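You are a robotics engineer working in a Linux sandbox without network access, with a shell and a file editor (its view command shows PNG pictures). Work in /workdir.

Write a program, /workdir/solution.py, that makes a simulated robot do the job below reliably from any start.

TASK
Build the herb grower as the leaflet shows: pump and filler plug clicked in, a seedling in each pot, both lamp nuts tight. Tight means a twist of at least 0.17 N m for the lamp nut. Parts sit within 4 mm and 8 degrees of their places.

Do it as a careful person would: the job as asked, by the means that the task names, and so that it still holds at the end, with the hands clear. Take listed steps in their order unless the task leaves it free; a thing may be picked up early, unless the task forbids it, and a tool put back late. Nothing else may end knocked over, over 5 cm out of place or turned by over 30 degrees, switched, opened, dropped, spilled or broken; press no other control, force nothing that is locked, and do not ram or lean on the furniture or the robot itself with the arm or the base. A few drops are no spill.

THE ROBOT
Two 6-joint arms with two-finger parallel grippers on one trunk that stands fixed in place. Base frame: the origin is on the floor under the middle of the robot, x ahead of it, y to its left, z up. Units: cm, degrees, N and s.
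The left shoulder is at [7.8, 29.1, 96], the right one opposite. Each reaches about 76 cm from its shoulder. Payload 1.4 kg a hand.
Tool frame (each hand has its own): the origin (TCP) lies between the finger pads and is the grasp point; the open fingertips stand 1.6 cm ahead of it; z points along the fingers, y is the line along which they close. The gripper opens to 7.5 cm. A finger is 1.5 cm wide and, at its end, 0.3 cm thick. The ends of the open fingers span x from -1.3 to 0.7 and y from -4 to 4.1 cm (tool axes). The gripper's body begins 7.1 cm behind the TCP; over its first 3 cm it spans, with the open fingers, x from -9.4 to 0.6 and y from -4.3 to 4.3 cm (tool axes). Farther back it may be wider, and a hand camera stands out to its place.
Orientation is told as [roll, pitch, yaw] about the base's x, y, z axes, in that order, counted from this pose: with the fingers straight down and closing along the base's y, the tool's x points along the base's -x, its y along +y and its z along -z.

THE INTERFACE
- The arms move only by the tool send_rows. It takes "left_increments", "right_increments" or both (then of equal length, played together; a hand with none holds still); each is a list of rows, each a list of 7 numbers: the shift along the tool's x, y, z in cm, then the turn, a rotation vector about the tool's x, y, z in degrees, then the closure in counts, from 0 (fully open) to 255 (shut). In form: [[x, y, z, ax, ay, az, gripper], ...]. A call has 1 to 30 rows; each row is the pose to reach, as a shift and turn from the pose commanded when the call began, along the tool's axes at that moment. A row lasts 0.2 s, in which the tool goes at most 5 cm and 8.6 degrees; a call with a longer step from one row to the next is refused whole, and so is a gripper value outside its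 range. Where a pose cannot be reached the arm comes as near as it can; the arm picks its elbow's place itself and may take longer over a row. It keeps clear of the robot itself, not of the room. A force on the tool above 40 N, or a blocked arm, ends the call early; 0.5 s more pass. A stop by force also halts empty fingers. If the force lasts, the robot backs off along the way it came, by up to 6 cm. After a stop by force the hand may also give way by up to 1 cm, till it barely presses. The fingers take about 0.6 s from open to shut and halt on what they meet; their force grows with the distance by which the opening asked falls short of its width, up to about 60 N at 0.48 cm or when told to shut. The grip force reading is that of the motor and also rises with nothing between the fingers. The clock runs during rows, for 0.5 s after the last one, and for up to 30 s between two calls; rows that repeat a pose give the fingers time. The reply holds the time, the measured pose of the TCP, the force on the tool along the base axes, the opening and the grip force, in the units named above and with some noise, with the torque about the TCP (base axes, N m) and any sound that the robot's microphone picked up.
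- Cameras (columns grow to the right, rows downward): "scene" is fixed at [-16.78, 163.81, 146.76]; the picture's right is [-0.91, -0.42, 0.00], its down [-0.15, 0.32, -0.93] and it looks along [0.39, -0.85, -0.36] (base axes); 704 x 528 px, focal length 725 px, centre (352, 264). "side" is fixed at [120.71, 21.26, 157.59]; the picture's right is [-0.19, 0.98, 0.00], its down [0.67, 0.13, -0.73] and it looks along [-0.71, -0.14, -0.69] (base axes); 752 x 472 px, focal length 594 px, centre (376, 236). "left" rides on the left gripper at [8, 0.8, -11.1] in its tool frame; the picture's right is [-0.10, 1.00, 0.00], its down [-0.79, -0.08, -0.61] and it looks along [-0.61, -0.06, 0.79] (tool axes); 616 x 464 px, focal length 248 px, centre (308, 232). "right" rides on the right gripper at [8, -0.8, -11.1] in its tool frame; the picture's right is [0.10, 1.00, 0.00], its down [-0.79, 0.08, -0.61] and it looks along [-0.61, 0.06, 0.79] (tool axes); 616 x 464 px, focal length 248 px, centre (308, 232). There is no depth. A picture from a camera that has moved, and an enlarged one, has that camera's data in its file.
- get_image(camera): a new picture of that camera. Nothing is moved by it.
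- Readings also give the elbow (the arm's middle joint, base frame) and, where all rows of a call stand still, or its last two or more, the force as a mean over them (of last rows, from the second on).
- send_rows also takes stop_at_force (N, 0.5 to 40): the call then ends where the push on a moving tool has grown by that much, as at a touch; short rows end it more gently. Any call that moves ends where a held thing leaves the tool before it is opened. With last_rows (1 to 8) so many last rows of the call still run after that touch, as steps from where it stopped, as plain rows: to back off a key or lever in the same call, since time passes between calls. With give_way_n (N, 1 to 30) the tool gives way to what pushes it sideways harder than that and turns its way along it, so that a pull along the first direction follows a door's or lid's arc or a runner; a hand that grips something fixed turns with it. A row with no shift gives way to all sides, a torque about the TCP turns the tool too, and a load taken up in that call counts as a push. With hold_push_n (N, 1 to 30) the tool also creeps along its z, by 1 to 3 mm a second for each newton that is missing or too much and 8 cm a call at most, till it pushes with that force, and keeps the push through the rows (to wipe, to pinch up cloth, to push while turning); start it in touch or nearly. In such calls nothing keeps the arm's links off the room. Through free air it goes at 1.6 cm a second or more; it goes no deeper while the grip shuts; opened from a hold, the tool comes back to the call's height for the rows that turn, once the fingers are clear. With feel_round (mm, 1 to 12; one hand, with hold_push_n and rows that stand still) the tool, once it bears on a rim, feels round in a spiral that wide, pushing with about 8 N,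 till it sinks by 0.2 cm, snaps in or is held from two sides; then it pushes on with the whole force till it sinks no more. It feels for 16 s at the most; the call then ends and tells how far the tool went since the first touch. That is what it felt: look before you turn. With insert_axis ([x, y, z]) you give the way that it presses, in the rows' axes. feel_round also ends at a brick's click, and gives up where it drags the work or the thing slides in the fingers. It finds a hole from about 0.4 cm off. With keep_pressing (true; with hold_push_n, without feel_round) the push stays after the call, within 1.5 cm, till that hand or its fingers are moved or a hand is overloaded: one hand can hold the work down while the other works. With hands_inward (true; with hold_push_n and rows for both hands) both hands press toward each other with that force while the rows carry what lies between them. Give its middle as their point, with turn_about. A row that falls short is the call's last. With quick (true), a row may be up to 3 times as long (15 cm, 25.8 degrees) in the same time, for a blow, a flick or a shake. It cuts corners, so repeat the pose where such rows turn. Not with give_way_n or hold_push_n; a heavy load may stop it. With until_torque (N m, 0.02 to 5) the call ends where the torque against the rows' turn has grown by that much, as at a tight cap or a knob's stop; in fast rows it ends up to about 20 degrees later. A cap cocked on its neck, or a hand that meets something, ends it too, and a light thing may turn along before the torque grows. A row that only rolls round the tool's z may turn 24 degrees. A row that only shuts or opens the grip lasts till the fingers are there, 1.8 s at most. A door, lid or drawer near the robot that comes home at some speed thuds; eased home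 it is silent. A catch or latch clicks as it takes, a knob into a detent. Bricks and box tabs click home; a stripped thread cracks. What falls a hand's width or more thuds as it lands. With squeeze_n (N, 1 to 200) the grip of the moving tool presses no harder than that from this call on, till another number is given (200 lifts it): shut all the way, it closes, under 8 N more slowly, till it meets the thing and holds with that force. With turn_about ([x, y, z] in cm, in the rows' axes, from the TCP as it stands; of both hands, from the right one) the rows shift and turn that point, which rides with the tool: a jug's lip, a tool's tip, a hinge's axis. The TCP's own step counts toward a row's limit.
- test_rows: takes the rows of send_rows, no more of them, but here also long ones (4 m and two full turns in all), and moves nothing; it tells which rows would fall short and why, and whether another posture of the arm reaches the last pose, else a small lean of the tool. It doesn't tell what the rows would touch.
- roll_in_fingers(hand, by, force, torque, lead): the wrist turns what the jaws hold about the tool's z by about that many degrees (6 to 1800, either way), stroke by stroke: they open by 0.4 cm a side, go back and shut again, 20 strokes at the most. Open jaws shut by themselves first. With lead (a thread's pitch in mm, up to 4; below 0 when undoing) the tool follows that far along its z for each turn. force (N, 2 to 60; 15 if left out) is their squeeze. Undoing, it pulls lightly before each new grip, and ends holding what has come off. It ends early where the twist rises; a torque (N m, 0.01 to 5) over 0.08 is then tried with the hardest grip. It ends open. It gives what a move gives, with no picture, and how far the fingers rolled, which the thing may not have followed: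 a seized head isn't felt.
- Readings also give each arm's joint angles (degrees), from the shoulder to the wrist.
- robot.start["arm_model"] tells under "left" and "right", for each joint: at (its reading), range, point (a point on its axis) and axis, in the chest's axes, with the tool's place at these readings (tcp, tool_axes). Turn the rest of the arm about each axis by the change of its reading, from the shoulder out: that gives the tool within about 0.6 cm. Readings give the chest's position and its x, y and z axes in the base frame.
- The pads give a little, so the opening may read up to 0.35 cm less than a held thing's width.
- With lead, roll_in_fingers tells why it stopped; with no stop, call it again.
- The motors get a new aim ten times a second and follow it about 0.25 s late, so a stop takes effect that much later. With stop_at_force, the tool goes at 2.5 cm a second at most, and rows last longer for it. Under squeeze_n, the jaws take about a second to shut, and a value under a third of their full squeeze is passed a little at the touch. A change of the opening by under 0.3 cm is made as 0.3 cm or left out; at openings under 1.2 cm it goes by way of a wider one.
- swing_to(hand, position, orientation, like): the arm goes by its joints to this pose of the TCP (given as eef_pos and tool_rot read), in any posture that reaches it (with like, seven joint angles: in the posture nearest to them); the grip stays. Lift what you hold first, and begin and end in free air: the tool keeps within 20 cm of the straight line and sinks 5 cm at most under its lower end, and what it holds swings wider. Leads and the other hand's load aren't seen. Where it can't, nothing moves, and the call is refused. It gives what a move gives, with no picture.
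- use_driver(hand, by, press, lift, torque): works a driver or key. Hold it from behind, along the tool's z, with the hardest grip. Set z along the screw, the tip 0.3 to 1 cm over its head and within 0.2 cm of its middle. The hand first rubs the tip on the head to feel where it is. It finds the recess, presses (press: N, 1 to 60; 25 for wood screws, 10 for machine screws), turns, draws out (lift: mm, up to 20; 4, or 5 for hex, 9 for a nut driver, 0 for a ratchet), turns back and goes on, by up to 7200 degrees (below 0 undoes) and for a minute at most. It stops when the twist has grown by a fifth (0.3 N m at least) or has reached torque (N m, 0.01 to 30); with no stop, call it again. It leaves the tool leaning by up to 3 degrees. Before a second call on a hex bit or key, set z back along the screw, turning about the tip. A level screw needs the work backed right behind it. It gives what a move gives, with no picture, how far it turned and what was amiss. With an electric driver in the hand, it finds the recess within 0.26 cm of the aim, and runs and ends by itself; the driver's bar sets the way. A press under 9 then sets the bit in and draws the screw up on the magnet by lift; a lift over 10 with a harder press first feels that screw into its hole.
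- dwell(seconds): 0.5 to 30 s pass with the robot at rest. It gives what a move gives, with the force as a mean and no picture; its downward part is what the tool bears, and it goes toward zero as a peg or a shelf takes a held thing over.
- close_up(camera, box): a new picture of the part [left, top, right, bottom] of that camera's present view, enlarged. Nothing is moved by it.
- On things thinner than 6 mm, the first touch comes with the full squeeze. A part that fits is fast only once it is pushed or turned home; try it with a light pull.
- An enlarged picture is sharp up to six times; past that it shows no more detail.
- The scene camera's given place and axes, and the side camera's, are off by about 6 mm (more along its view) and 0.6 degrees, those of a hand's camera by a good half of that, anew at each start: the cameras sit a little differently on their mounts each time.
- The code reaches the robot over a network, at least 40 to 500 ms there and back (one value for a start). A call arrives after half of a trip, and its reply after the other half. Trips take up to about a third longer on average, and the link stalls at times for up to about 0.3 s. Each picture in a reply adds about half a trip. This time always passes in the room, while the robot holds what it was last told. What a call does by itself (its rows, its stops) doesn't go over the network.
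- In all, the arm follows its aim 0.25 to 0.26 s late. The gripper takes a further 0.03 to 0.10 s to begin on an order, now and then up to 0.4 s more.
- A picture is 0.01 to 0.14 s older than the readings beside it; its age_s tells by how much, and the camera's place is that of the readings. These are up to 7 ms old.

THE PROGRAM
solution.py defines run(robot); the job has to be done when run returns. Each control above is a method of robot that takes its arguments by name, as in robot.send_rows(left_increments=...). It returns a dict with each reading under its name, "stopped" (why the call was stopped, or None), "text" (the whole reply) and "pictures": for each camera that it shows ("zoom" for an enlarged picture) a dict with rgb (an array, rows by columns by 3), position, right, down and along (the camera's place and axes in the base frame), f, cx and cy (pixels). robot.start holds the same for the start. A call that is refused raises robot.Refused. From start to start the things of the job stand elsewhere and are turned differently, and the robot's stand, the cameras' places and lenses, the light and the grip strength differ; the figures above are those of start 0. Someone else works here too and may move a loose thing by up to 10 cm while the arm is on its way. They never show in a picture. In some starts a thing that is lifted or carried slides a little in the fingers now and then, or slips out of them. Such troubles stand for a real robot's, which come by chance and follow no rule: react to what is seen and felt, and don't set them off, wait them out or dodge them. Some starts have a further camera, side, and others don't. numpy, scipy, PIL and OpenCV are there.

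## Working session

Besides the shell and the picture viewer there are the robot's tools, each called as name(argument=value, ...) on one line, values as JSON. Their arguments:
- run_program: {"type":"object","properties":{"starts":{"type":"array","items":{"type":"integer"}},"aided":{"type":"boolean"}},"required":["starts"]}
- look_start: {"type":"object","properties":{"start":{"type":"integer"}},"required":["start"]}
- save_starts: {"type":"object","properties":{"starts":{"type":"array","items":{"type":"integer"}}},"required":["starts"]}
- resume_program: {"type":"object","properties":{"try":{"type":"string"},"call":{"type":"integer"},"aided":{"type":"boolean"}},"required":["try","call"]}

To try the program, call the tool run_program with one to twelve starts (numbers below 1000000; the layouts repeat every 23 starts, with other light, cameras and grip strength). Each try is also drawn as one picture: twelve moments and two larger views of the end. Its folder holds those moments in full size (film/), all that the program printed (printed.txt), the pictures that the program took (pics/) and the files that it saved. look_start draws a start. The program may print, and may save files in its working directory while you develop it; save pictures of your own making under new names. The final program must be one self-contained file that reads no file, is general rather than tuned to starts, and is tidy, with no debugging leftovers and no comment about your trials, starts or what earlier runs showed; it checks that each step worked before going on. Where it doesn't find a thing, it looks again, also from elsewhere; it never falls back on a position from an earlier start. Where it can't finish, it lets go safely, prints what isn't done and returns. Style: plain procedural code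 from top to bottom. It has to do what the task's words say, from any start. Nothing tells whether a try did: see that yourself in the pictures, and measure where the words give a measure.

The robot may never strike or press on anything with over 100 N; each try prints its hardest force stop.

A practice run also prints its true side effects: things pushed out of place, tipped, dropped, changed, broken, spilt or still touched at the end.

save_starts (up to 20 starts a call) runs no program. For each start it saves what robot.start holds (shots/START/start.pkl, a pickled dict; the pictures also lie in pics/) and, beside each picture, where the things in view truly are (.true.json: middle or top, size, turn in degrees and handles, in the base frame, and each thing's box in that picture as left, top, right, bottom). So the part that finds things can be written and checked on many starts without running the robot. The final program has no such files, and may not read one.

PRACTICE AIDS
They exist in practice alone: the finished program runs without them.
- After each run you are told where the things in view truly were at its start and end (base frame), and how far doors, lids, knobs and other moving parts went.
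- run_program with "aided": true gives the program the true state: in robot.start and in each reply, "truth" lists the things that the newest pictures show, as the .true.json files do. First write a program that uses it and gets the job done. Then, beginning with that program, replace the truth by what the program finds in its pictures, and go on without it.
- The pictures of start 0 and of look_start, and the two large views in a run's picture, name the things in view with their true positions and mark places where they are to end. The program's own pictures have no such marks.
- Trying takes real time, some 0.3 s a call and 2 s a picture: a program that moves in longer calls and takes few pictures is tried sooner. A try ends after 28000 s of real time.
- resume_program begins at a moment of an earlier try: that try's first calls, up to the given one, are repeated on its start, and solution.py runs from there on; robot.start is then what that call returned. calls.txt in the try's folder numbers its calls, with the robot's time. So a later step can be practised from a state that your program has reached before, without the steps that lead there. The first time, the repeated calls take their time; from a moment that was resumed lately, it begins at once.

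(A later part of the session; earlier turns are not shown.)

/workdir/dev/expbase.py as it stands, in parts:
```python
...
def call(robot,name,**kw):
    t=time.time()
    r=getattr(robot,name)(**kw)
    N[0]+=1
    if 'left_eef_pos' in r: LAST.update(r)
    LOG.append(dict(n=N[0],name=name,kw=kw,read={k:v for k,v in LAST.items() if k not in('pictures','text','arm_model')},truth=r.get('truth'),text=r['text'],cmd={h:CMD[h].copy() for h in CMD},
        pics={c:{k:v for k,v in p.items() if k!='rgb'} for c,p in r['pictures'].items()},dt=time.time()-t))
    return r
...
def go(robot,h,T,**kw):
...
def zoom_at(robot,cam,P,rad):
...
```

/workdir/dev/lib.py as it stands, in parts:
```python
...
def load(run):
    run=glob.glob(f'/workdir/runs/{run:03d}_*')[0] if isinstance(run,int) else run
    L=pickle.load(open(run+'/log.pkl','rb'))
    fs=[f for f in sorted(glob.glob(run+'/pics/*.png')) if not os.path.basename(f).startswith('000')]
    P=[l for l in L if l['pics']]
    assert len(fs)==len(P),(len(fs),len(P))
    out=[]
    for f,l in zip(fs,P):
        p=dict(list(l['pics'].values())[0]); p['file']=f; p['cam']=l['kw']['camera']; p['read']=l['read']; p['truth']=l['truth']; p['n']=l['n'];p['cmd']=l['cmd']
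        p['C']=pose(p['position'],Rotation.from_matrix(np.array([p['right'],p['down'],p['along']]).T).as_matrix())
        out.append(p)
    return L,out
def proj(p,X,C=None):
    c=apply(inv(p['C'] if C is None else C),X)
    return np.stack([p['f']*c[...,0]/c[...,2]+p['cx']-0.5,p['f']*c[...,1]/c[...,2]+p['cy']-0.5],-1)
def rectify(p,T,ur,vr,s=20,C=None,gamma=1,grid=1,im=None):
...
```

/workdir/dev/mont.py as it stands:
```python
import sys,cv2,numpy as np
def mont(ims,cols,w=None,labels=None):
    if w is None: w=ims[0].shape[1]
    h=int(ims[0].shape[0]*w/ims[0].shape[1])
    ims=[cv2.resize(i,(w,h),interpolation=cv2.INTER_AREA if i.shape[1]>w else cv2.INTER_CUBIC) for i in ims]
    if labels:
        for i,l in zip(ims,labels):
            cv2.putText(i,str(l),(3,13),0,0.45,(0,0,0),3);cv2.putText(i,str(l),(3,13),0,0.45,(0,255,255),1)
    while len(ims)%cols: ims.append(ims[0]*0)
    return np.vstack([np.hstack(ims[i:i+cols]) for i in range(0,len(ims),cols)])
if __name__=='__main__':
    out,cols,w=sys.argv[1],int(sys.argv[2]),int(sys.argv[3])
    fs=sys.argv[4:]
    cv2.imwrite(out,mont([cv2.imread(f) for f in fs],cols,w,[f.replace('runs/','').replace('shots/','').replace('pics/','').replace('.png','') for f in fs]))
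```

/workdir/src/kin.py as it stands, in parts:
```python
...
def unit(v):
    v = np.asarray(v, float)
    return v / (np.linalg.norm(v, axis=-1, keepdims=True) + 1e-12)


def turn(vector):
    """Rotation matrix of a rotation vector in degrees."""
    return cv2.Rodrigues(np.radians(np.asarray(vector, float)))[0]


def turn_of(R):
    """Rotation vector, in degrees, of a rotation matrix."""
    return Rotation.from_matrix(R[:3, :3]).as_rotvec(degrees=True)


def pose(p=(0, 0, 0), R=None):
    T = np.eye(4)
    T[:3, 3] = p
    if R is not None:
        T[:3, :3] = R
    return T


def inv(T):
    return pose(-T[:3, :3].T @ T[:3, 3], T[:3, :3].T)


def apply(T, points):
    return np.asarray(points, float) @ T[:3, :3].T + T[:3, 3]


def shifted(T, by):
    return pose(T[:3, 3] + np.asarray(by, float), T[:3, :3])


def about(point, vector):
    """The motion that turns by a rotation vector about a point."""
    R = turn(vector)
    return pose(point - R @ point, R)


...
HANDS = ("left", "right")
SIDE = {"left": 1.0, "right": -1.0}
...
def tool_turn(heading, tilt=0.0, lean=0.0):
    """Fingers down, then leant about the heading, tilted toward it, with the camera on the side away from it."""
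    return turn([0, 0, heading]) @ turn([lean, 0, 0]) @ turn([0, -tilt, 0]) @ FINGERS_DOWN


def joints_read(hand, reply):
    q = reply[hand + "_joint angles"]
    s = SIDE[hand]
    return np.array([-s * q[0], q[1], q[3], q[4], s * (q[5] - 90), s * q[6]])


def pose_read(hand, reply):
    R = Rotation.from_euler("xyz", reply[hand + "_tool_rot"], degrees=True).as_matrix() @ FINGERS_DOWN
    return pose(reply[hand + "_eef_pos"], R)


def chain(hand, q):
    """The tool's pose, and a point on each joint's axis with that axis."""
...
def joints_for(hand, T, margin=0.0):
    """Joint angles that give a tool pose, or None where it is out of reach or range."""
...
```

```bash
cd /workdir && python3 - <<'E'
import sys; sys.path.insert(0,'dev')
from lib import *
L,P=load(6)
XZ=lambda y:pose([0,y,0],np.array([[1,0,0],[0,0,1],[0,-1,0]]).T)
YZ=lambda x:pose([x,0,0],np.array([[0,1,0],[0,0,1],[1,0,0]]).T)
g=lambda n:[p for p in P if n in p['file'].split('/')[-1]][0]
ims=[]
for n,T,ur in (('004',XZ(0),(-16,12)),('015',XZ(4),(-16,12)),('012',YZ(0),(-12,12))):
    p=g(n); ims.append(rectify(p,pose_read('left',p['read'])@T,ur,(-30,4),18,gamma=0.6,grid=2))
cv2.imwrite('tmp/g.png',np.hstack(ims))
E
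cat > dev/sfm.py <<'E'
from lib import *
from scipy.sparse import coo_matrix
from scipy.sparse.csgraph import connected_components
import scipy.sparse as sp, scipy.sparse.linalg as spl
def feats(P):
    sift=cv2.SIFT_create(2500,contrastThreshold=0.02)
    for h in HANDS:
        ims=np.array([cv2.imread(p['file']) for p in P if p['cam']==h][:30])
        m=(np.median(ims.max(3),0)<70)&(np.percentile(ims.max(3),85,axis=0)<110); m[:190]=0
        m=~(cv2.dilate(m.astype(np.uint8),np.ones((15,15)))>0)
        for p in P:
            if p['cam']==h:
                mm=m.copy()
                if p['read'][h+'_grip_width']<7.3: mm[185:,200:420]=0
                k,d=sift.detectAndCompute(cv2.imread(p['file'],0),mm.astype(np.uint8))
                p['uv']=np.array([q.pt for q in k])-0.25; d=np.sqrt(d/d.sum(1,keepdims=True)); p['d']=d
                p['ray']=np.c_[(p['uv']+0.5-[p['cx'],p['cy']])/p['f'],np.ones(len(k))]
def match(P,Cs,tol,ransac):
    off=np.cumsum([0]+[len(p['uv']) for p in P]); E=[]
    for i,a in enumerate(P):
        for j in range(i):
            b=P[j]; S=a['d']@b['d'].T
            k=S.argmax(1); s1=S[np.arange(len(k)),k]; mutual=S.argmax(0)[k]==np.arange(len(k)); S[np.arange(len(k)),k]=0; s2=S.max(1)
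            ok=mutual&((1-s1)<0.62*(1-s2))
            ia=np.where(ok)[0]; ib=k[ok]
            ra=unit(a['ray'][ia])@Cs[i][:3,:3].T; rb=unit(b['ray'][ib])@Cs[j][:3,:3].T
            t=unit(Cs[j][:3,3]-Cs[i][:3,3]); e=np.abs((unit(np.cross(t,ra))*rb).sum(1))
            ok=e<tol; ia,ib=ia[ok],ib[ok]
            if len(ia)<(15 if ransac else 4): continue
            if ransac:
                _,m=cv2.findEssentialMat(a['ray'][ia,:2],b['ray'][ib,:2],np.eye(3),cv2.RANSAC,0.99,1/250)
                if m is None or m.sum()<14: continue
                m=m.ravel()>0; ia,ib=ia[m],ib[m]
            E.append(np.c_[ia+off[i],ib+off[j]])
    E=np.vstack(E); n,lab=connected_components(coo_matrix((np.ones(len(E)),(E[:,0],E[:,1])),shape=(off[-1],)*2),directed=False)
    cam=np.repeat(np.arange(len(P)),np.diff(off)); ray=np.vstack([p['ray'] for p in P])
    ok=np.bincount(lab)[lab]>=3
    return cam[ok],np.unique(lab[ok],return_inverse=True)[1],ray[ok]
def tri(Cs,cam,pt,ray):
    Cs=np.array(Cs); d=unit(np.einsum('nij,nj->ni',Cs[cam,:3,:3],ray)); o=Cs[cam,:3,3]; w=np.ones(len(d))
    M=np.eye(3)-d[:,:,None]*d[:,None]
    for it in range(5):
        A=np.zeros((pt.max()+1,3,3)); b=np.zeros((pt.max()+1,3))
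        np.add.at(A,pt,M*w[:,None,None]); np.add.at(b,pt,np.einsum('nij,nj->ni',M,o)*w[:,None])
        X=np.linalg.solve(A+1e-9*np.eye(3),b[...,None])[...,0]
        e=np.linalg.norm(unit(X[pt]-o)-d,axis=1); w=1/(e+0.01)
    return X,e
def skew(v):
    S=np.zeros(v.shape[:-1]+(3,3)); S[...,0,1]=-v[...,2];S[...,0,2]=v[...,1];S[...,1,0]=v[...,2];S[...,1,2]=-v[...,0];S[...,2,0]=-v[...,1];S[...,2,1]=v[...,0]; return S
def ba(Cs,C0,X,cam,pt,ray,scales):
    Cs=np.array(Cs); n=len(Cs)
    for sc in scales:
        R=Cs[cam,:3,:3]; c=np.einsum('nji,nj->ni',R,X[pt]-Cs[cam,:3,3]); z=np.maximum(c[:,2],3)
        r=(c[:,:2]/z[:,None]-ray[:,:2])*247.5; e=np.linalg.norm(r,axis=1); w=(c[:,2]>3)/(1+(e/sc)**2)
        D=np.zeros((len(c),2,3)); D[:,0,0]=D[:,1,1]=247.5/z; D[:,:,2]=-247.5*c[:,:2]/z[:,None]**2
        Jx=D@R.transpose(0,2,1); Jc=np.concatenate([-D,D@skew(c)],2)
        J=np.concatenate([Jc,Jx],2)*w[:,None,None]
        col=np.concatenate([cam[:,None]*6+np.arange(6),6*n+pt[:,None]*3+np.arange(3)],1)
        Jm=coo_matrix((J.ravel(),(np.repeat(np.arange(2*len(c)),9),np.repeat(col,2,0).ravel())),shape=(2*len(c),6*n+3*len(X))).tocsr()
        pr=np.r_[np.tile([.05]*3+[1]*3,n)**2,np.full(3*len(X),1e-4)]
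        d0=np.r_[np.concatenate([np.r_[(inv(a)@b)[:3,3],np.radians(turn_of(inv(a)@b))] for a,b in zip(Cs,C0)]),np.zeros(3*len(X))]
        H=(Jm.T@Jm+sp.diags(pr)).tocsc()
        dx=spl.spsolve(H,-Jm.T@(r*w[:,None]).ravel()+pr*d0)
        for i in range(n): Cs[i]=Cs[i]@pose(dx[6*i:6*i+3],turn(np.degrees(dx[6*i+3:6*i+6])))
        X=X+dx[6*n:].reshape(-1,3)
    return Cs,X,e
if __name__=='__main__':
  for run in sys.argv[1:]:
    L,P=load(run); P=[p for p in P if p['f']<250]
    feats(P); C0=[p['C'] for p in P]; Cs=C0
    for tol,rs,sc in ((0.12,True,[20,20,10,10,5,5,3,2,2,1,1,1]),(0.005,False,[2,1,1,.7,.7,.7])):
        cam,pt,ray=match(P,Cs,tol,rs); X,e=tri(Cs,cam,pt,ray)
        ok=e<tol*2; ok&=np.bincount(pt,ok)[pt]>=3; cam,ray=cam[ok],ray[ok]; u,pt=np.unique(pt[ok],return_inverse=True); X=X[u]
        Cs,X,e=ba(Cs,C0,X,cam,pt,ray,sc)
        print(run,len(X),len(e),np.median(e),np.sort(np.bincount(cam[e<1],minlength=len(P)))[:10])
    pickle.dump(dict(Cs=Cs,X=X,cam=cam,pt=pt,ray=ray,e=e),open(run+'/sfm.pkl','wb'))
E
time python3 dev/sfm.py runs/007_start0 runs/007_start1 runs/007_start2 runs/007_start3
```

```text
Still running in the background as job /tmp/bash_jobs.1000/9ad2779f6f33 (pid 1480).
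```

View /workdir/tmp/g.png

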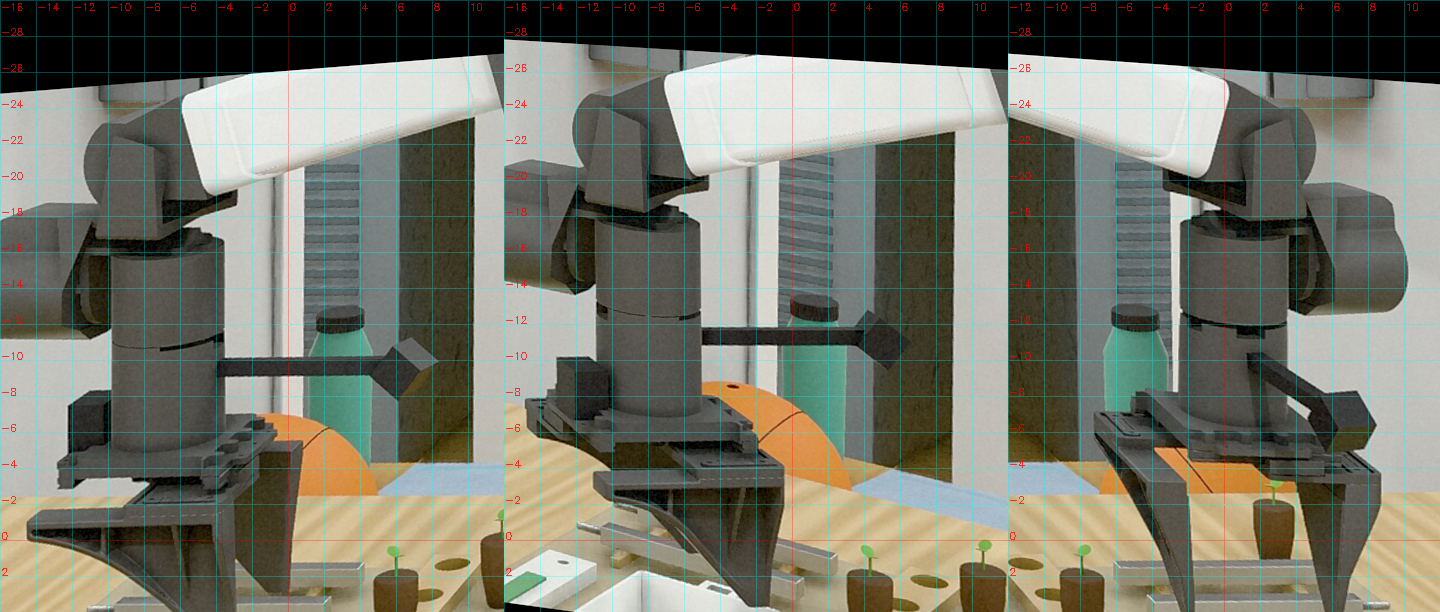

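```bash
cd /workdir && cat /tmp/bash_jobs.1000/9ad2779f6f33/stdout; kill -- -$(cat /tmp/bash_jobs.1000/9ad2779f6f33/pid); python3 - <<'E'
s=open('dev/sfm.py').read()
s=s.replace("""        dx=spl.spsolve(H,-Jm.T@(r*w[:,None]).ravel()+pr*d0)
""","""        g=-Jm.T@(r*w[:,None]).ravel()+pr*d0
        V=np.zeros((len(X),3,3)); np.add.at(V,pt,J[:,:,6:].transpose(0,2,1)@J[:,:,6:]); V+=1e-4*np.eye(3)
        Vi=sp.bsr_matrix((np.linalg.inv(V),np.arange(len(X)),np.arange(len(X)+1))).tocsr()
        W=H[:6*n,6*n:].tocsr(); Y=W@Vi
        dc=np.linalg.solve((H[:6*n,:6*n]-Y@W.T).toarray(),g[:6*n]-Y@g[6*n:])
        dx=np.r_[dc,Vi@(g[6*n:]-W.T@dc)]
""")
open('dev/sfm.py','w').write(s)
E
export OMP_NUM_THREADS=1 OPENBLAS_NUM_THREADS=1; time (timeout 400 python3 -u dev/sfm.py runs/007_start0 runs/007_start1 & timeout 400 python3 -u dev/sfm.py runs/007_start2 runs/007_start3; wait)
```

```text
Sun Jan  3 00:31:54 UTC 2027
runs/007_start0 3963 28261 0.4289648819550144 [ 82  85  90  94  97 120 128 133 135 143]
runs/007_start2 4584 35603 0.4568155537639236 [ 75  90 101 128 137 137 143 175 178 205]
runs/007_start0 4097 23931 0.2970134021444727 [ 84  89  95  95  95 105 142 145 148 150]
runs/007_start2 4647 28274 0.29395810719669835 [ 87 101 107 123 145 147 155 176 181 196]
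runs/007_start1 3255 23444 0.4035579383247302 [ 38  56  68  70  99 101 104 104 106 117]
runs/007_start1 3328 19447 0.2561073572232672 [ 68  74  76  86  99 105 107 111 116 118]
runs/007_start3 3224 21930 0.3847251880476296 [ 74  76  83  95 100 102 113 119 122 124]
runs/007_start3 3346 18586 0.2514763280499286 [ 75  83  90  95 105 112 112 117 127 128]
real	3m54.837s
user	7m9.658s
sys	0m2.271s
```

```bash
cd /workdir && cat > dev/fitj.py <<'E'
from lib import *
from scipy.optimize import least_squares
def grav(h,q):
    T,pts,ax=chain(h,q)
    # rough masses at upper arm, forearm, wrist, hand
    ms=[(1.5,(pts[1]+pts[2])/2,1),(1.0,(pts[2]+pts[3])/2,2),(0.45,pts[4]+ax[4]*5,3),(0.4,pts[4],4),(0.7,apply(T,[-4.2,0,-9]),5)]
    tau=np.zeros(6)
    for m,c,k in ms:
        for j in range(k+1): tau[j]+=ax[j]@np.cross((c-pts[j])/100,[0,0,-9.81*m])
    return tau
def prep(run):
    L,P=load(run); P=[p for p in P if p['f']<250]; S=pickle.load(open(run+'/sfm.pkl','rb'))
    X={}
    for h in HANDS:
        Xs=[inv(pose_read(h,p['read']))@p['C'] for p in P if p['cam']==h]
        X[h]=pose(np.mean([x[:3,3] for x in Xs],0),Rotation.from_matrix([x[:3,:3] for x in Xs]).mean().as_matrix())
    prev={}
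    for p,C in zip(P,S['Cs']):
        h=p['cam']; p['q']=joints_for(h,p['C']@inv(X[h]),-9); p['tau']=grav(h,p['q']); p['Ct']=C
        p['dir']=np.sign(p['q']-prev.get(h,p['q'])); prev[h]=p['q']
    return P,X,S
if __name__=='__main__':
  import matplotlib; matplotlib.use('Agg')
E
python3 -c "import matplotlib" ; cat > tmp/t.py <<'E'
import sys; sys.path.insert(0,'dev')
from fitj import *
for s in range(4):
    P,X,S=prep(f'runs/007_start{s}')
    if s==0:
        for h in HANDS: print(np.round(X[h],4).tolist())
    def model(x,p):
        h=p['cam']; y=x[7+HANDS.index(h)*24:][:24]
        return p['q']+y[:6]+y[6:12]*p['tau']+y[12:18]*p['dir'], X[h]@pose(y[18:21],turn(y[21:24]))
    def meas(x,p):
        C=p['Ct'].copy(); C[:3,3]=(C[:3,3]-[50,0,90])*(1+x[6]/100)+[50,0,90]
        return shifted(about(np.array([50,0,90]),x[3:6])@C,x[:3])
    def res(x):
        o=[]
        for p in P:
            q,M=model(x,p); D=inv(meas(x,p))@chain(p['cam'],q)[0]@M
            o.append(np.r_[D[:3,3]/0.05,cv2.Rodrigues(D[:3,:3])[0].ravel()*57.3/0.08])
        return np.r_[np.ravel(o),x/np.r_[[5]*7,np.tile([3]*6+[1]*6+[1]*6+[.3]*6,2)]]
    r=least_squares(res,np.zeros(55),loss='soft_l1',f_scale=2,max_nfev=12); x=r.x
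    E=r.fun[:-55].reshape(-1,6)*([.05]*3+[.08]*3)
    print('start',s,'gauge',x[:7],'rms',E.std(0))
    for i,h in enumerate(HANDS):
        y=x[7+i*24:][:24]; print(' ',h,'off',y[:6],'sag',y[6:12],'dir',y[12:18],'mount',y[18:])
        d=[]
        for p in P:
            if p['cam']==h:
                q,M=model(x,p); qt=joints_for(h,meas(x,p)@inv(M),-20)
                if qt is not None: d.append(np.r_[qt-q,p['q'],p['tau'],p['dir']])
        d=np.array(d); print('     joint res',d[:,:6].std(0)); np.save(f'tmp/res{s}{h}.npy',d)
E
time python3 tmp/t.py
```

```text
[[-0.0974, -0.787, -0.6092, 7.9956], [0.9952, -0.0768, -0.0599, 0.7459], [0.0004, -0.6121, 0.7907, -11.1253], [0.0, 0.0, 0.0, 1.0]]
[[0.0974, -0.7871, -0.6091, 7.9545], [0.9952, 0.0773, 0.0593, -0.7783], [0.0004, -0.6119, 0.7909, -11.0942], [0.0, 0.0, 0.0, 1.0]]
start 0 gauge [ 0.36 -0.41 -1.29 -1.43  1.62  1.66  5.33] rms [0.05 0.04 0.04 0.07 0.09 0.08]
  left off [ 0.24  0.02  0.18  1.05 -0.3   1.41] sag [-0.    0.04  0.06  0.27  0.73 -0.01] dir [-0.06 -0.04 -0.03 -0.01 -0.07 -0.08] mount [ 0.06 -0.1   0.13  0.08  0.56 -0.98]
     joint res [0.08 0.1  0.16 0.1  0.08 0.07]
  right off [ 0.95  0.09 -0.01  0.73 -2.18  1.35] sag [0.   0.05 0.05 0.41 0.73 0.02] dir [-0.05 -0.06 -0.03 -0.01 -0.13 -0.09] mount [-0.26 -0.18  0.1   0.2   0.66 -0.75]
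     joint res [0.11 0.14 0.24 0.15 0.11 0.08]
start 1 gauge [ 0.43 -1.76 -1.78 -1.43  2.87 -0.53 11.57] rms [0.1  0.05 0.05 0.06 0.07 0.07]
  left off [-0.77  0.1   0.18  0.79 -0.78  1.85] sag [ 0.    0.05 -0.09  0.32  0.99  0.01] dir [-0.08  0.03  0.06 -0.   -0.06 -0.05] mount [ 0.02 -0.15 -0.13  0.24  0.12 -0.13]
     joint res [0.14 0.11 0.19 0.13 0.07 0.1 ]
  right off [-0.79  0.47 -0.43  3.6  -1.55  0.27] sag [ 0.    0.05 -0.01  0.34  0.68  0.32] dir [-0.08 -0.05 -0.01 -0.03 -0.08 -0.06] mount [ 0.29  0.22 -0.49  0.07 -0.11 -0.18]
     joint res [0.2  0.27 0.54 0.27 0.14 0.18]
start 2 gauge [ 1.18  0.26 -0.82  0.44  0.56 -0.36  4.81] rms [0.88 0.59 0.62 0.27 0.2  0.19]
  left off [-0.41 -0.08  0.03  0.37  0.01  0.85] sag [ 0.   -0.02  0.05  0.33  0.02 -0.  ] dir [-0.16 -0.22 -0.39 -0.03 -0.02 -0.07] mount [-1.07  0.39  1.27 -0.04  0.51 -0.28]
     joint res [1.23 1.89 3.37 1.92 0.55 1.25]
  right off [ 1.14 -0.45 -0.08  0.43  0.76 -2.06] sag [ 0.    0.01 -0.11  0.58  0.08 -0.  ] dir [-0.31  0.03 -0.04  0.03 -0.13 -0.23] mount [ 1.38  0.09  1.45 -0.27 -1.14  1.22]
     joint res [1.33 2.22 4.05 2.07 0.67 1.44]
start 3 gauge [-0.8  -1.49 -1.33 -0.62  3.96 -2.08  7.82] rms [0.21 0.14 0.25 0.16 0.16 0.13]
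  left off [-0.67  0.04 -0.69  1.9  -2.94 -4.78] sag [ 0.    0.03  0.05  0.17  0.76 -0.54] dir [-0.07 -0.02 -0.02 -0.03 -0.06 -0.1 ] mount [-0.64 -0.08 -0.09 -0.4   1.62 -1.55]
     joint res [0.17 0.48 0.91 0.51 0.14 0.2 ]
  right off [-1.25  0.62  0.59  7.52 -0.06  1.16] sag [-0.    0.08 -0.48  0.3   2.43  0.25] dir [-0.17 -0.02 -0.15 -0.13  0.02 -0.04] mount [-0.21 -0.29  0.11 -0.61  0.06  0.25]
     joint res [0.32 1.62 2.86 1.21 0.19 0.32]Traceback (most recent call last):
  File "<string>", line 1, in <module>
    import matplotlib
ModuleNotFoundError: No module named 'matplotlib'

real	0m24.309s
user	0m28.581s
sys	0m0.108s
```

```bash
cd /workdir && cat > dev/pba.py <<'E'
from fitj import *
from sfm import tri,skew,coo_matrix,sp
def pba(run):
    P,XM,S=prep(run); cam,pt,ray=S['cam'],S['pt'],S['ray']; n=len(P)
    ok=S['e']<1.5; ok&=np.bincount(pt,ok)[pt]>=4; cam,ray=cam[ok],ray[ok]; pt=np.unique(pt[ok],return_inverse=True)[1]
    K=30; G=2*K+4
    x=np.zeros(G+6*n); sig=np.r_[np.tile([2]*6+[1]*6+[.3]*6+[.3]*6+[.3]*6,2),[.05,.05,.01,.01],np.full(6*n,0.06)]
    def cams(x):
        Cs=[];A=np.zeros((n,6,len(x)))
        for i,p in enumerate(P):
            h=p['cam']; o=HANDS.index(h)*K; y=x[o:o+K]; sg=np.tanh(p['tau']/0.15)
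            T,pts,ax=chain(h,p['q']+y[:6]+y[6:12]*p['tau']+y[12:18]*p['dir']+y[24:30]*sg*[0,0,0,1,1,1]+x[G+6*i:][:6])
            C=T@XM[h]@pose(y[18:21],turn(y[21:24])); Cs.append(C)
            Jq=np.radians(np.r_[C[:3,:3].T@np.cross(ax,C[:3,3]-pts).T,C[:3,:3].T@ax.T])
            A[i,:,o:o+6]=Jq;A[i,:,o+6:o+12]=Jq*p['tau'];A[i,:,o+12:o+18]=Jq*p['dir'];A[i,:,o+24:o+30]=Jq*sg*[0,0,0,1,1,1];A[i,:,G+6*i:G+6*i+6]=Jq
            A[i,:,o+18:o+24]=np.diag([1,1,1]+[np.pi/180]*3)
        B=np.zeros((4,len(x))); B[:,2*K:G]=np.eye(4)
        return np.array(Cs),np.r_[A.reshape(6*n,-1),B]
    X,e=tri(cams(x)[0],cam,pt,ray)
    for it,sc in enumerate([20,20,10,10,5,5,3,2,2,1,1,1,.7,.7,.7,.7,.7,.7]):
        Cs,A=cams(x); k=x[2*K:G]; r2=(ray[:,:2]**2).sum(1,keepdims=True)
        if it<10: X,_=tri(Cs,cam,pt,ray)
        R=Cs[cam,:3,:3]; c=np.einsum('nji,nj->ni',R,X[pt]-Cs[cam,:3,3]); z=np.maximum(c[:,2],3)
        r=(c[:,:2]/z[:,None]-ray[:,:2]*(1+k[0]+k[1]*r2)-k[2:])*247.5; e=np.linalg.norm(r,axis=1); w=(c[:,2]>3)/(1+(e/sc)**2)/(0.5*sc)
        D=np.zeros((len(c),2,3)); D[:,0,0]=D[:,1,1]=247.5/z; D[:,:,2]=-247.5*c[:,:2]/z[:,None]**2
        Jk=-247.5*np.concatenate([np.stack([ray[:,:2],ray[:,:2]*r2],2),np.tile(np.eye(2),(len(c),1,1))],2)*(it>9)
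        J=np.concatenate([-D,D@skew(c),Jk,D@R.transpose(0,2,1)],2)*w[:,None,None]; m=6*n+4
        col=np.concatenate([cam[:,None]*6+np.arange(6),cam[:,None]*0+6*n+np.arange(4),m+pt[:,None]*3+np.arange(3)],1)
        Jm=coo_matrix((J.ravel(),(np.repeat(np.arange(2*len(c)),13),np.repeat(col,2,0).ravel())),shape=(2*len(c),m+3*len(X))).tocsr()
        H=(Jm.T@Jm).tocsc(); g=-Jm.T@(r*w[:,None]).ravel()
        V=np.zeros((len(X),3,3)); np.add.at(V,pt,J[:,:,10:].transpose(0,2,1)@J[:,:,10:]); V+=1e-6*np.eye(3)
        Vi=sp.bsr_matrix((np.linalg.inv(V),np.arange(len(X)),np.arange(len(X)+1))).tocsr()
        W=H[:m,m:].tocsr(); Y=W@Vi; Hs=A.T@(H[:m,:m]-Y@W.T).toarray()@A+np.diag(sig**-2.)
        dx=np.linalg.solve(Hs,A.T@(g[:m]-Y@g[m:])-x/sig**2); x+=dx
        X=X+(Vi@(g[m:]-W.T@(A@dx))).reshape(-1,3)
    sd=np.sqrt(np.diag(np.linalg.inv(Hs)))
    tab=X[(np.abs(X[:,2]-74)<1)&(X[:,0]>32)&(X[:,0]<90)&(np.abs(X[:,1]-5)>48)]
    print(run,np.median(e),'lens f%,k1%,cx,cy',x[2*K:G]*[100,100,247,247],'view noise',x[G:].reshape(-1,6).std(0),'table',len(tab),np.median(tab[:,2]))
    for i,h in enumerate(HANDS):
        y=x[i*K:][:K]; print(' ',h[0],'off',y[:6],'sag',np.round(y[6:12],3).tolist(),'dir',y[12:18],'sg',y[27:],'mount',y[18:24])
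    if run[-1]=='0': print(sd[:K])
    pickle.dump(dict(Cs=cams(x)[0],X=X,x=x),open(run+'/pba.pkl','wb'))
for run in sys.argv[1:]: pba(run)
E
export OMP_NUM_THREADS=1 OPENBLAS_NUM_THREADS=1; time python3 dev/pba.py runs/007_start?; python3 dev/mont.py tmp/m.png 5 320 shots/{3,5,6,9,12,13,14,17,20,21,22,23,24,46,47}/pics/000_side.png
```

```text
runs/007_start0 0.25931619063522277 lens f%,k1%,cx,cy [-0.1  -0.05  0.08 -0.15] view noise [0.07 0.04 0.03 0.03 0.06 0.05] table 53 73.35358847518432
  l off [ 0.14  0.24 -0.    0.93 -0.28  2.47] sag [0.0, 0.029, 0.091, 0.253, 0.024, -0.116] dir [-0.06 -0.03 -0.    0.01 -0.04 -0.08] sg [ 0.05  0.22 -0.07] mount [ 0.3  -0.07  0.09  0.05 -0.07 -0.21]
  r off [ 0.85  0.07 -0.34  0.82 -2.15  2.36] sag [0.0, 0.048, 0.111, 0.353, 0.035, 0.112] dir [-0.05 -0.06 -0.02 -0.02 -0.09 -0.06] sg [-0.    0.31  0.07] mount [-0.07 -0.18  0.09  0.12  0.1   0.03]
[0.03 0.1  0.55 0.31 0.03 0.29 1.   0.01 0.09 0.08 0.39 0.98 0.01 0.02 0.02 0.02 0.01 0.01 0.06 0.02 0.02 0.02 0.18 0.23 0.3  0.3  0.3  0.3  0.08 0.28]
runs/007_start1 0.2334305474220195 lens f%,k1%,cx,cy [-0.08 -0.04  0.02  0.09] view noise [0.07 0.04 0.05 0.04 0.04 0.05] table 35 73.54882551447443
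  l off [-0.73  0.25  0.23  0.5  -0.76  1.99] sag [0.0, 0.028, -0.036, 0.227, 0.523, -0.012] dir [-0.09  0.01  0.01 -0.01 -0.06 -0.06] sg [ 0.    0.14 -0.01] mount [ 0.03 -0.23  0.04  0.27  0.06 -0.02]
  r off [-0.67  0.51  0.07  3.37 -1.51  0.21] sag [0.0, 0.048, -0.07, 0.375, -0.008, 0.264] dir [-0.11 -0.06 -0.03 -0.02 -0.06 -0.07] sg [0.09 0.2  0.16] mount [ 0.23  0.04 -0.2   0.09 -0.14 -0.17]
runs/007_start2 0.2584945594412008 lens f%,k1%,cx,cy [-0.08 -0.05  0.   -0.09] view noise [0.07 0.03 0.04 0.03 0.04 0.03] table 32 73.70173918804086
  l off [ 0.5   0.18 -0.04  0.59  0.03  0.28] sag [0.0, 0.033, -0.026, 0.23, 0.401, 0.12] dir [-0.12 -0.01 -0.03 -0.03 -0.04 -0.05] sg [-0.    0.16  0.07] mount [ 0.1   0.01  0.11 -0.16 -0.01 -0.04]
  r off [-0.03 -0.08 -0.22 -0.82  1.05 -3.04] sag [0.0, 0.058, 0.044, 0.437, 0.19, 0.063] dir [-0.09 -0.04 -0.05 -0.02 -0.02 -0.05] sg [-0.04  0.23  0.04] mount [ 0.23  0.06 -0.47 -0.29  0.17  0.16]
runs/007_start3 0.2656920728641126 lens f%,k1%,cx,cy [-0.2  -0.08  0.05  0.03] view noise [0.1  0.08 0.11 0.09 0.09 0.09] table 16 73.9157784194698
  l off [-0.03 -0.44 -0.15  1.82 -3.22 -2.73] sag [0.0, 0.075, -0.061, 0.469, 0.143, -0.51] dir [-0.08 -0.    0.03 -0.05 -0.07 -0.11] sg [ 0.04  0.19 -0.31] mount [ 0.11 -0.15 -0.26 -0.39  0.15  0.16]
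  r off [-1.12  1.29 -1.61  7.98 -0.41  1.07] sag [0.0, 0.059, -0.276, 0.2, 1.203, -0.315] dir [-0.11 -0.12 -0.13 -0.05 -0.05 -0.11] sg [ 0.21  0.19 -0.19] mount [-0.3  -0.23 -0.13 -0.44  0.29  0.27]
real	0m10.770s
user	0m10.579s
sys	0m0.188s
```

View /workdir/tmp/m.png

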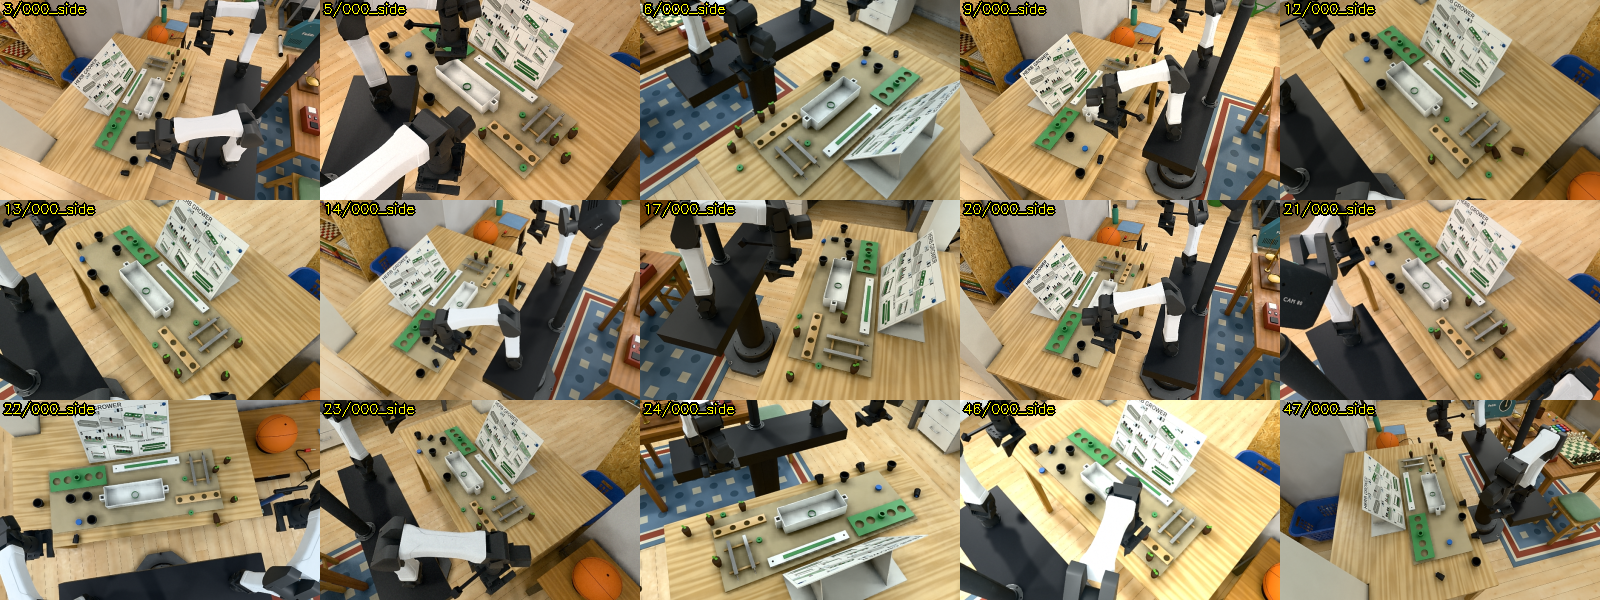

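```bash
cd /workdir && cat > tmp/t.py <<'E'
import sys; sys.path.insert(0,'dev')
from fitj import *
for s in range(4):
    P,X,S=prep(f'runs/007_start{s}'); B=pickle.load(open(f'runs/007_start{s}/pba.pkl','rb'))
    for h in HANDS:
        D=np.array([np.r_[(inv(p['C']@inv(X[h]))@C@inv(X[h]))[:3,3],turn_of(inv(p['C']@inv(X[h]))@C@inv(X[h]))] for p,C in zip(P,B['Cs']) if p['cam']==h])
        print(s,h,'tool-frame error mean',D.mean(0),'sd',D.std(0))
        D=np.array([joints_read(h,p['read'])-p['q'] for p in P if p['cam']==h]); print('     jread-jpose',D.mean(0),D.std(0))
        D=np.array([np.r_[pose_read(h,p['read'])[:3,3]-p['cmd'][h][:3,3],turn_of(pose_read(h,p['read'])@inv(p['cmd'][h]))] for p in P if p['cam']==h]); print('     read-cmd',D.mean(0),D.std(0))
E
python3 tmp/t.py; sed -e 's/\[.3\]\*6+\[.3\]\*6+\[.3\]\*6/[.3]*6+[3]*6+[.3]*6/; s/\[2\]\*6+\[1\]\*6/[4]*6+[1]*6/; s/pba.pkl/pba2.pkl/' dev/pba.py > dev/pba2.py; OMP_NUM_THREADS=1 python3 dev/pba2.py runs/007_start{1,3}
```

```text
0 left tool-frame error mean [ 0.83  0.07  0.49  0.41  1.91 -2.74] sd [0.18 0.45 0.12 1.03 0.41 0.55]
     jread-jpose [-0.    0.01 -0.    0.    0.02  0.  ] [0.05 0.05 0.08 0.04 0.03 0.05]
     read-cmd [-0.02  0.03 -0.01  0.05  0.01  0.04] [0.08 0.09 0.16 0.22 0.33 0.27]
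0 right tool-frame error mean [ 0.87 -0.34  0.57  1.54  1.61 -3.12] sd [0.22 0.39 0.2  1.   1.16 0.6 ]
     jread-jpose [ 0.   -0.01  0.03 -0.01  0.02  0.  ] [0.06 0.07 0.14 0.08 0.06 0.05]
     read-cmd [ 0.    0.   -0.01 -0.04  0.02  0.03] [0.09 0.1  0.23 0.3  0.29 0.24]
1 left tool-frame error mean [ 0.62 -0.74  0.48  0.87  1.32 -1.42] sd [0.36 0.25 0.19 0.59 0.45 0.32]
     jread-jpose [-0.02 -0.    0.   -0.01  0.02  0.01] [0.05 0.08 0.11 0.09 0.05 0.05]
     read-cmd [ 0.03  0.04 -0.04  0.09  0.04  0.05] [0.11 0.1  0.19 0.22 0.35 0.26]
1 right tool-frame error mean [ 1.47 -0.72  0.08  1.97  3.55  0.34] sd [0.59 0.86 0.28 2.09 1.28 1.31]
     jread-jpose [ 0.   -0.01  0.05 -0.03  0.03 -0.01] [0.07 0.08 0.13 0.08 0.05 0.06]
     read-cmd [-0.01 -0.   -0.06 -0.07  0.02  0.05] [0.12 0.12 0.2  0.27 0.34 0.31]
2 left tool-frame error mean [ 0.2   0.39  0.24 -0.17  0.76 -0.77] sd [0.21 0.18 0.12 0.45 0.19 0.27]
     jread-jpose [-0.   -0.02  0.03 -0.01 -0.02  0.  ] [0.08 0.07 0.09 0.06 0.07 0.11]
     read-cmd [-0.03 -0.01  0.01 -0.01 -0.01  0.06] [0.12 0.15 0.19 0.22 0.3  0.27]
2 right tool-frame error mean [ 0.22  0.71 -0.07 -1.08 -0.09  3.08] sd [0.2  0.15 0.13 0.25 0.56 0.11]
     jread-jpose [-0.01 -0.03  0.04 -0.02 -0.   -0.01] [0.09 0.07 0.15 0.09 0.05 0.05]
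     read-cmd [ 0.04 -0.03  0.02  0.03  0.03  0.02] [0.12 0.11 0.24 0.23 0.3  0.28]
3 left tool-frame error mean [ 0.76 -0.46 -0.26  2.76  1.1   2.74] sd [0.48 0.36 0.2  0.89 1.66 0.68]
     jread-jpose [ 0.02 -0.02  0.03 -0.04 -0.03 -0.01] [0.06 0.08 0.14 0.1  0.07 0.05]
     read-cmd [-0.01  0.06 -0.03  0.02  0.04  0.05] [0.09 0.12 0.18 0.22 0.31 0.27]
3 right tool-frame error mean [ 1.81 -1.35 -0.42  0.98  5.14  0.38] sd [0.78 1.16 0.31 3.26 1.45 2.11]
     jread-jpose [ 0.01 -0.02  0.03 -0.03 -0.04  0.01] [0.06 0.13 0.24 0.17 0.08 0.05]
     read-cmd [-0.02 -0.   -0.07 -0.    0.13  0.01] [0.07 0.11 0.21 0.27 0.42 0.28]
runs/007_start1 0.23346777347969772 lens f%,k1%,cx,cy [-0.08 -0.04  0.02  0.09] view noise [0.07 0.04 0.05 0.04 0.04 0.05] table 35 73.5481518631342
  l off [-0.73  0.24  0.24  0.51 -0.76  1.33] sag [0.0, 0.028, -0.038, 0.228, 0.519, -0.01] dir [-0.09  0.01  0.01 -0.01 -0.06 -0.06] sg [-0.01  0.14 -0.01] mount [-0.12 -0.23  0.04  0.27  0.47 -0.55]
  r off [-0.67  0.51  0.06  3.43 -1.51  0.14] sag [0.0, 0.048, -0.069, 0.373, -0.01, 0.263] dir [-0.11 -0.06 -0.03 -0.02 -0.06 -0.07] sg [0.04 0.2  0.16] mount [ 0.21  0.04 -0.2   0.09 -0.09 -0.23]
runs/007_start3 0.2657647231618199 lens f%,k1%,cx,cy [-0.2  -0.08  0.05  0.02] view noise [0.1  0.08 0.11 0.09 0.09 0.09] table 16 73.92305951868497
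  l off [-0.03 -0.44 -0.16  1.86 -3.22 -1.82] sag [0.0, 0.075, -0.061, 0.467, 0.149, -0.505] dir [-0.08 -0.    0.03 -0.05 -0.07 -0.11] sg [ 0.01  0.19 -0.3 ] mount [ 0.32 -0.16 -0.27 -0.4  -0.41  0.88]
  r off [-1.12  1.29 -1.8   8.15 -0.42  0.71] sag [0.0, 0.059, -0.247, 0.178, 1.213, -0.304] dir [-0.11 -0.12 -0.13 -0.05 -0.05 -0.11] sg [ 0.08  0.19 -0.18] mount [-0.38 -0.22 -0.13 -0.44  0.51 -0.01]
```

```bash
cd /workdir && cat > tmp/t.py <<'E'
import sys; sys.path.insert(0,'dev')
from lib import *
def pic(f):
    p=json.load(open(f.replace('.png','.json'))); p['file']=f
    p['C']=pose(p['position'],Rotation.from_matrix(np.array([p['right'],p['down'],p['along']]).T).as_matrix()); return p
# correct the side camera from the true boxes
p=pic('shots/0/pics/000_side.png'); T=json.load(open('shots/0/pics/000_side.true.json'))['things']
from scipy.optimize import least_squares
T=[t for t in T if max(t['size'])<7]
X=np.array([t['centre'] for t in T]); uv=np.array([[(t['box'][0]+t['box'][2])/2-.5,(t['box'][1]+t['box'][3])/2-.5] for t in T])
r=least_squares(lambda x:np.r_[(proj(p,X,p['C']@pose(x[:3],turn(x[3:])))-uv).ravel(),x/0.6],np.zeros(6),loss='soft_l1'); print(r.x,r.fun.std())
C=p['C']@pose(r.x[:3],turn(r.x[3:]))
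Z=lambda n:pic(f'runs/004_start0/pics/{n:03d}_zoom.png')
R=np.array([[0,1,0],[1,0,0],[0,0,-1]]).T
a=rectify(Z(5),pose([52,12.5,80.9],R),(8,18),(-6,6),40,C)
b=rectify(Z(5),pose([52,12.5,75.9],R),(-3,3),(-6,6),40,C)
c=rectify(Z(6),pose([64.5,39.5,75.9],R),(-3,15),(-6,6),40,C)
d=rectify(Z(7),pose([60.6,-17.5,77.1],R),(-10,3),(-2,10),40,C)
e=rectify(Z(10),pose([66.8,5,76.3],R),(-18,-4),(-6,6),40,C)
f=rectify(Z(6),pose([64.5,39.5,78],R),(-3.5,3.5),(-6,6),40,C)
cv2.imwrite('tmp/g.png',np.vstack([np.hstack([a,b,c]),np.hstack([d,e,f])]))
E
python3 tmp/t.py
cat > dev/e3.py <<'E'
def main(robot):
    TT=robot.start['truth']
    rng=np.random.default_rng(1)
    for h in HANDS:
        go(robot,h,pose([28,SIDE[h]*48,100],tool_turn(SIDE[h]*30,10)))
    aims={'left':[([48.1,51.5,76.2],3.5),([37,44.8,74.9],2.5),([43.6,36.9,77],3.5),([42.3,58.2,75.8],4),([64.5,39.5,76.4],11),([52,12.5,77],5),([52,27,78],5)],
          'right':[([37.6,-27.7,77.3],4.5),([57.6,-10.5,75.5],2.5),([52,-2.5,78],5),([60.6,-21,76.4],9),([68,-20,76.4],4),([66.8,-7,76],5),([47,-15,76],8)]}
    for h in HANDS:
        p=robot.start['pictures'][h]
        X=inv(pose_read(h,robot.start))@pose(p['position'],np.array([p['right'],p['down'],p['along']]).T)
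        s=SIDE[h]
        if h=='left': Ts=[pose([36,30,90],tool_turn(0,45)),pose([50,20,92],tool_turn(-10,5)),pose([50,45,90],tool_turn(20,0)),pose([45,50,88],tool_turn(-60,45)),pose([50,40,88],tool_turn(75,40)),pose([36,50,90],tool_turn(0,60)),pose([31,50,83],tool_turn(0,80)),pose([31,50,95],tool_turn(0,60))]
        else: Ts=[pose([36,-15,92],tool_turn(10,45)),pose([50,-10,92],tool_turn(30,15)),pose([60,-22,88],tool_turn(10,25)),pose([56,-22,88],tool_turn(70,45)),pose([54,-15,89],tool_turn(-50,40)),pose([36,-22,92],tool_turn(0,60)),pose([31,-22,84],tool_turn(0,80)),pose([31,-22,95],tool_turn(0,60))]
        for k,T in enumerate(Ts):
            r=go(robot,h,T)
            if r is None: continue
            call(robot,'get_image',camera=h)
            if k in (5,7): continue
            for P,rad in aims[h]:
                c=apply(inv(T@X),P)
                if c[2]>3 and abs(c[0]/c[2])<1.1 and -0.85<c[1]/c[2]<0.25: zoom_at(robot,h,np.array(P),rad*1.4)
        go(robot,h,pose([28,SIDE[h]*48,100],tool_turn(SIDE[h]*30,10)))
E
cat src/kin.py dev/expbase.py dev/e3.py > solution.py
```

```text
[-0.25  0.29  0.29 -0.27  0.13 -0.26] 1.2586722742044605
```

View /workdir/tmp/g.png

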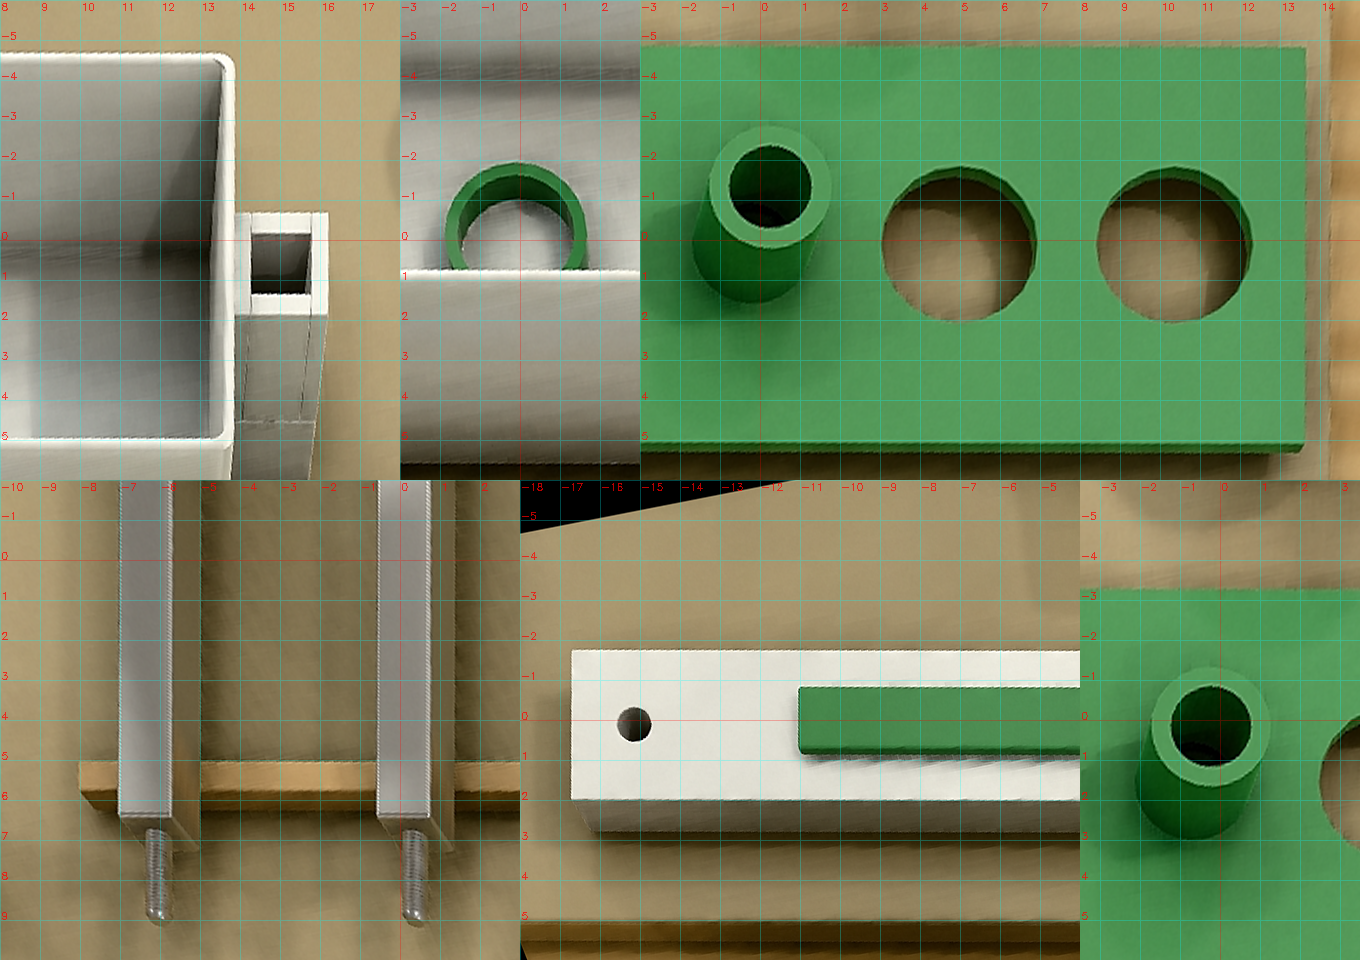

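run_program(starts=[0], aided=true)

```text
start 0: the program ran to its end; ended at 50 s after 80 calls; force stops 0; side effects: none; picture: runs/008_start0/film.png
truly, at the start (base frame, cm): grower tank middle [52.0, 12.5, 77.9], turned -90.0 degrees; pot deck middle [64.5, 39.5, 76.4], turned -90.0 degrees; grow pot middle [42.3, 58.2, 75.8], turned 177.0 degrees; seedling plug middle [41.0, -22.0, 78.2], turned -85.0 degrees; grow pot middle [54.0, 43.0, 77.0], turned -90.0 degrees; seedling plug middle [46.2, -14.8, 78.2], turned -53.0 degrees; grow pot middle [43.6, 36.9, 77.0], turned -158.0 degrees; seedling plug middle [37.6, -27.7, 77.3], turned -103.0 degrees; grow pot middle [42.2, 14.3, 77.0], turned -91.0 degrees; seedling plug middle [66.8, -31.1, 77.3], turned -44.0 degrees; lamp post middle [60.6, -17.5, 76.4], turned -90.0 degrees; lamp post middle [60.6, -24.0, 76.4], turned -90.0 degrees; lamp bar middle [66.8, 5.0, 75.7], turned -90.0 degrees; water pump middle [48.1, 51.5, 76.2], turned -147.0 degrees; filler plug middle [37.0, 44.8, 74.9], turned 141.0 degrees; lamp nut middle [57.6, -10.5, 75.5], turned -115.0 degrees
truly, at the end (base frame, cm): grower tank middle [52.0, 12.5, 77.9], turned -90.0 degrees; pot deck middle [64.5, 39.5, 76.4], turned -90.0 degrees; grow pot middle [42.3, 58.2, 75.8], turned 177.0 degrees; seedling plug middle [41.0, -22.0, 78.2], turned -85.0 degrees; grow pot middle [54.0, 43.0, 77.0], turned -90.0 degrees; seedling plug middle [46.2, -14.8, 78.2], turned -53.0 degrees; grow pot middle [43.6, 36.9, 77.0], turned -158.0 degrees; seedling plug middle [37.6, -27.7, 77.3], turned -103.0 degrees; grow pot middle [42.2, 14.3, 77.0], turned -91.0 degrees; seedling plug middle [66.8, -31.1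, 77.3], turned -44.0 degrees; lamp post middle [60.6, -17.5, 76.4], turned -90.0 degrees; lamp post middle [60.6, -24.0, 76.4], turned -90.0 degrees; lamp bar middle [66.8, 5.0, 75.7], turned -90.0 degrees; water pump middle [48.1, 51.5, 76.2], turned -147.0 degrees; filler plug middle [37.0, 44.8, 74.9], turned 141.0 degrees; lamp nut middle [57.6, -10.5, 75.5], turned -115.0 degrees
unreachable [50. 45. 90.]
unreachable [ 31. -22.  84.]
```

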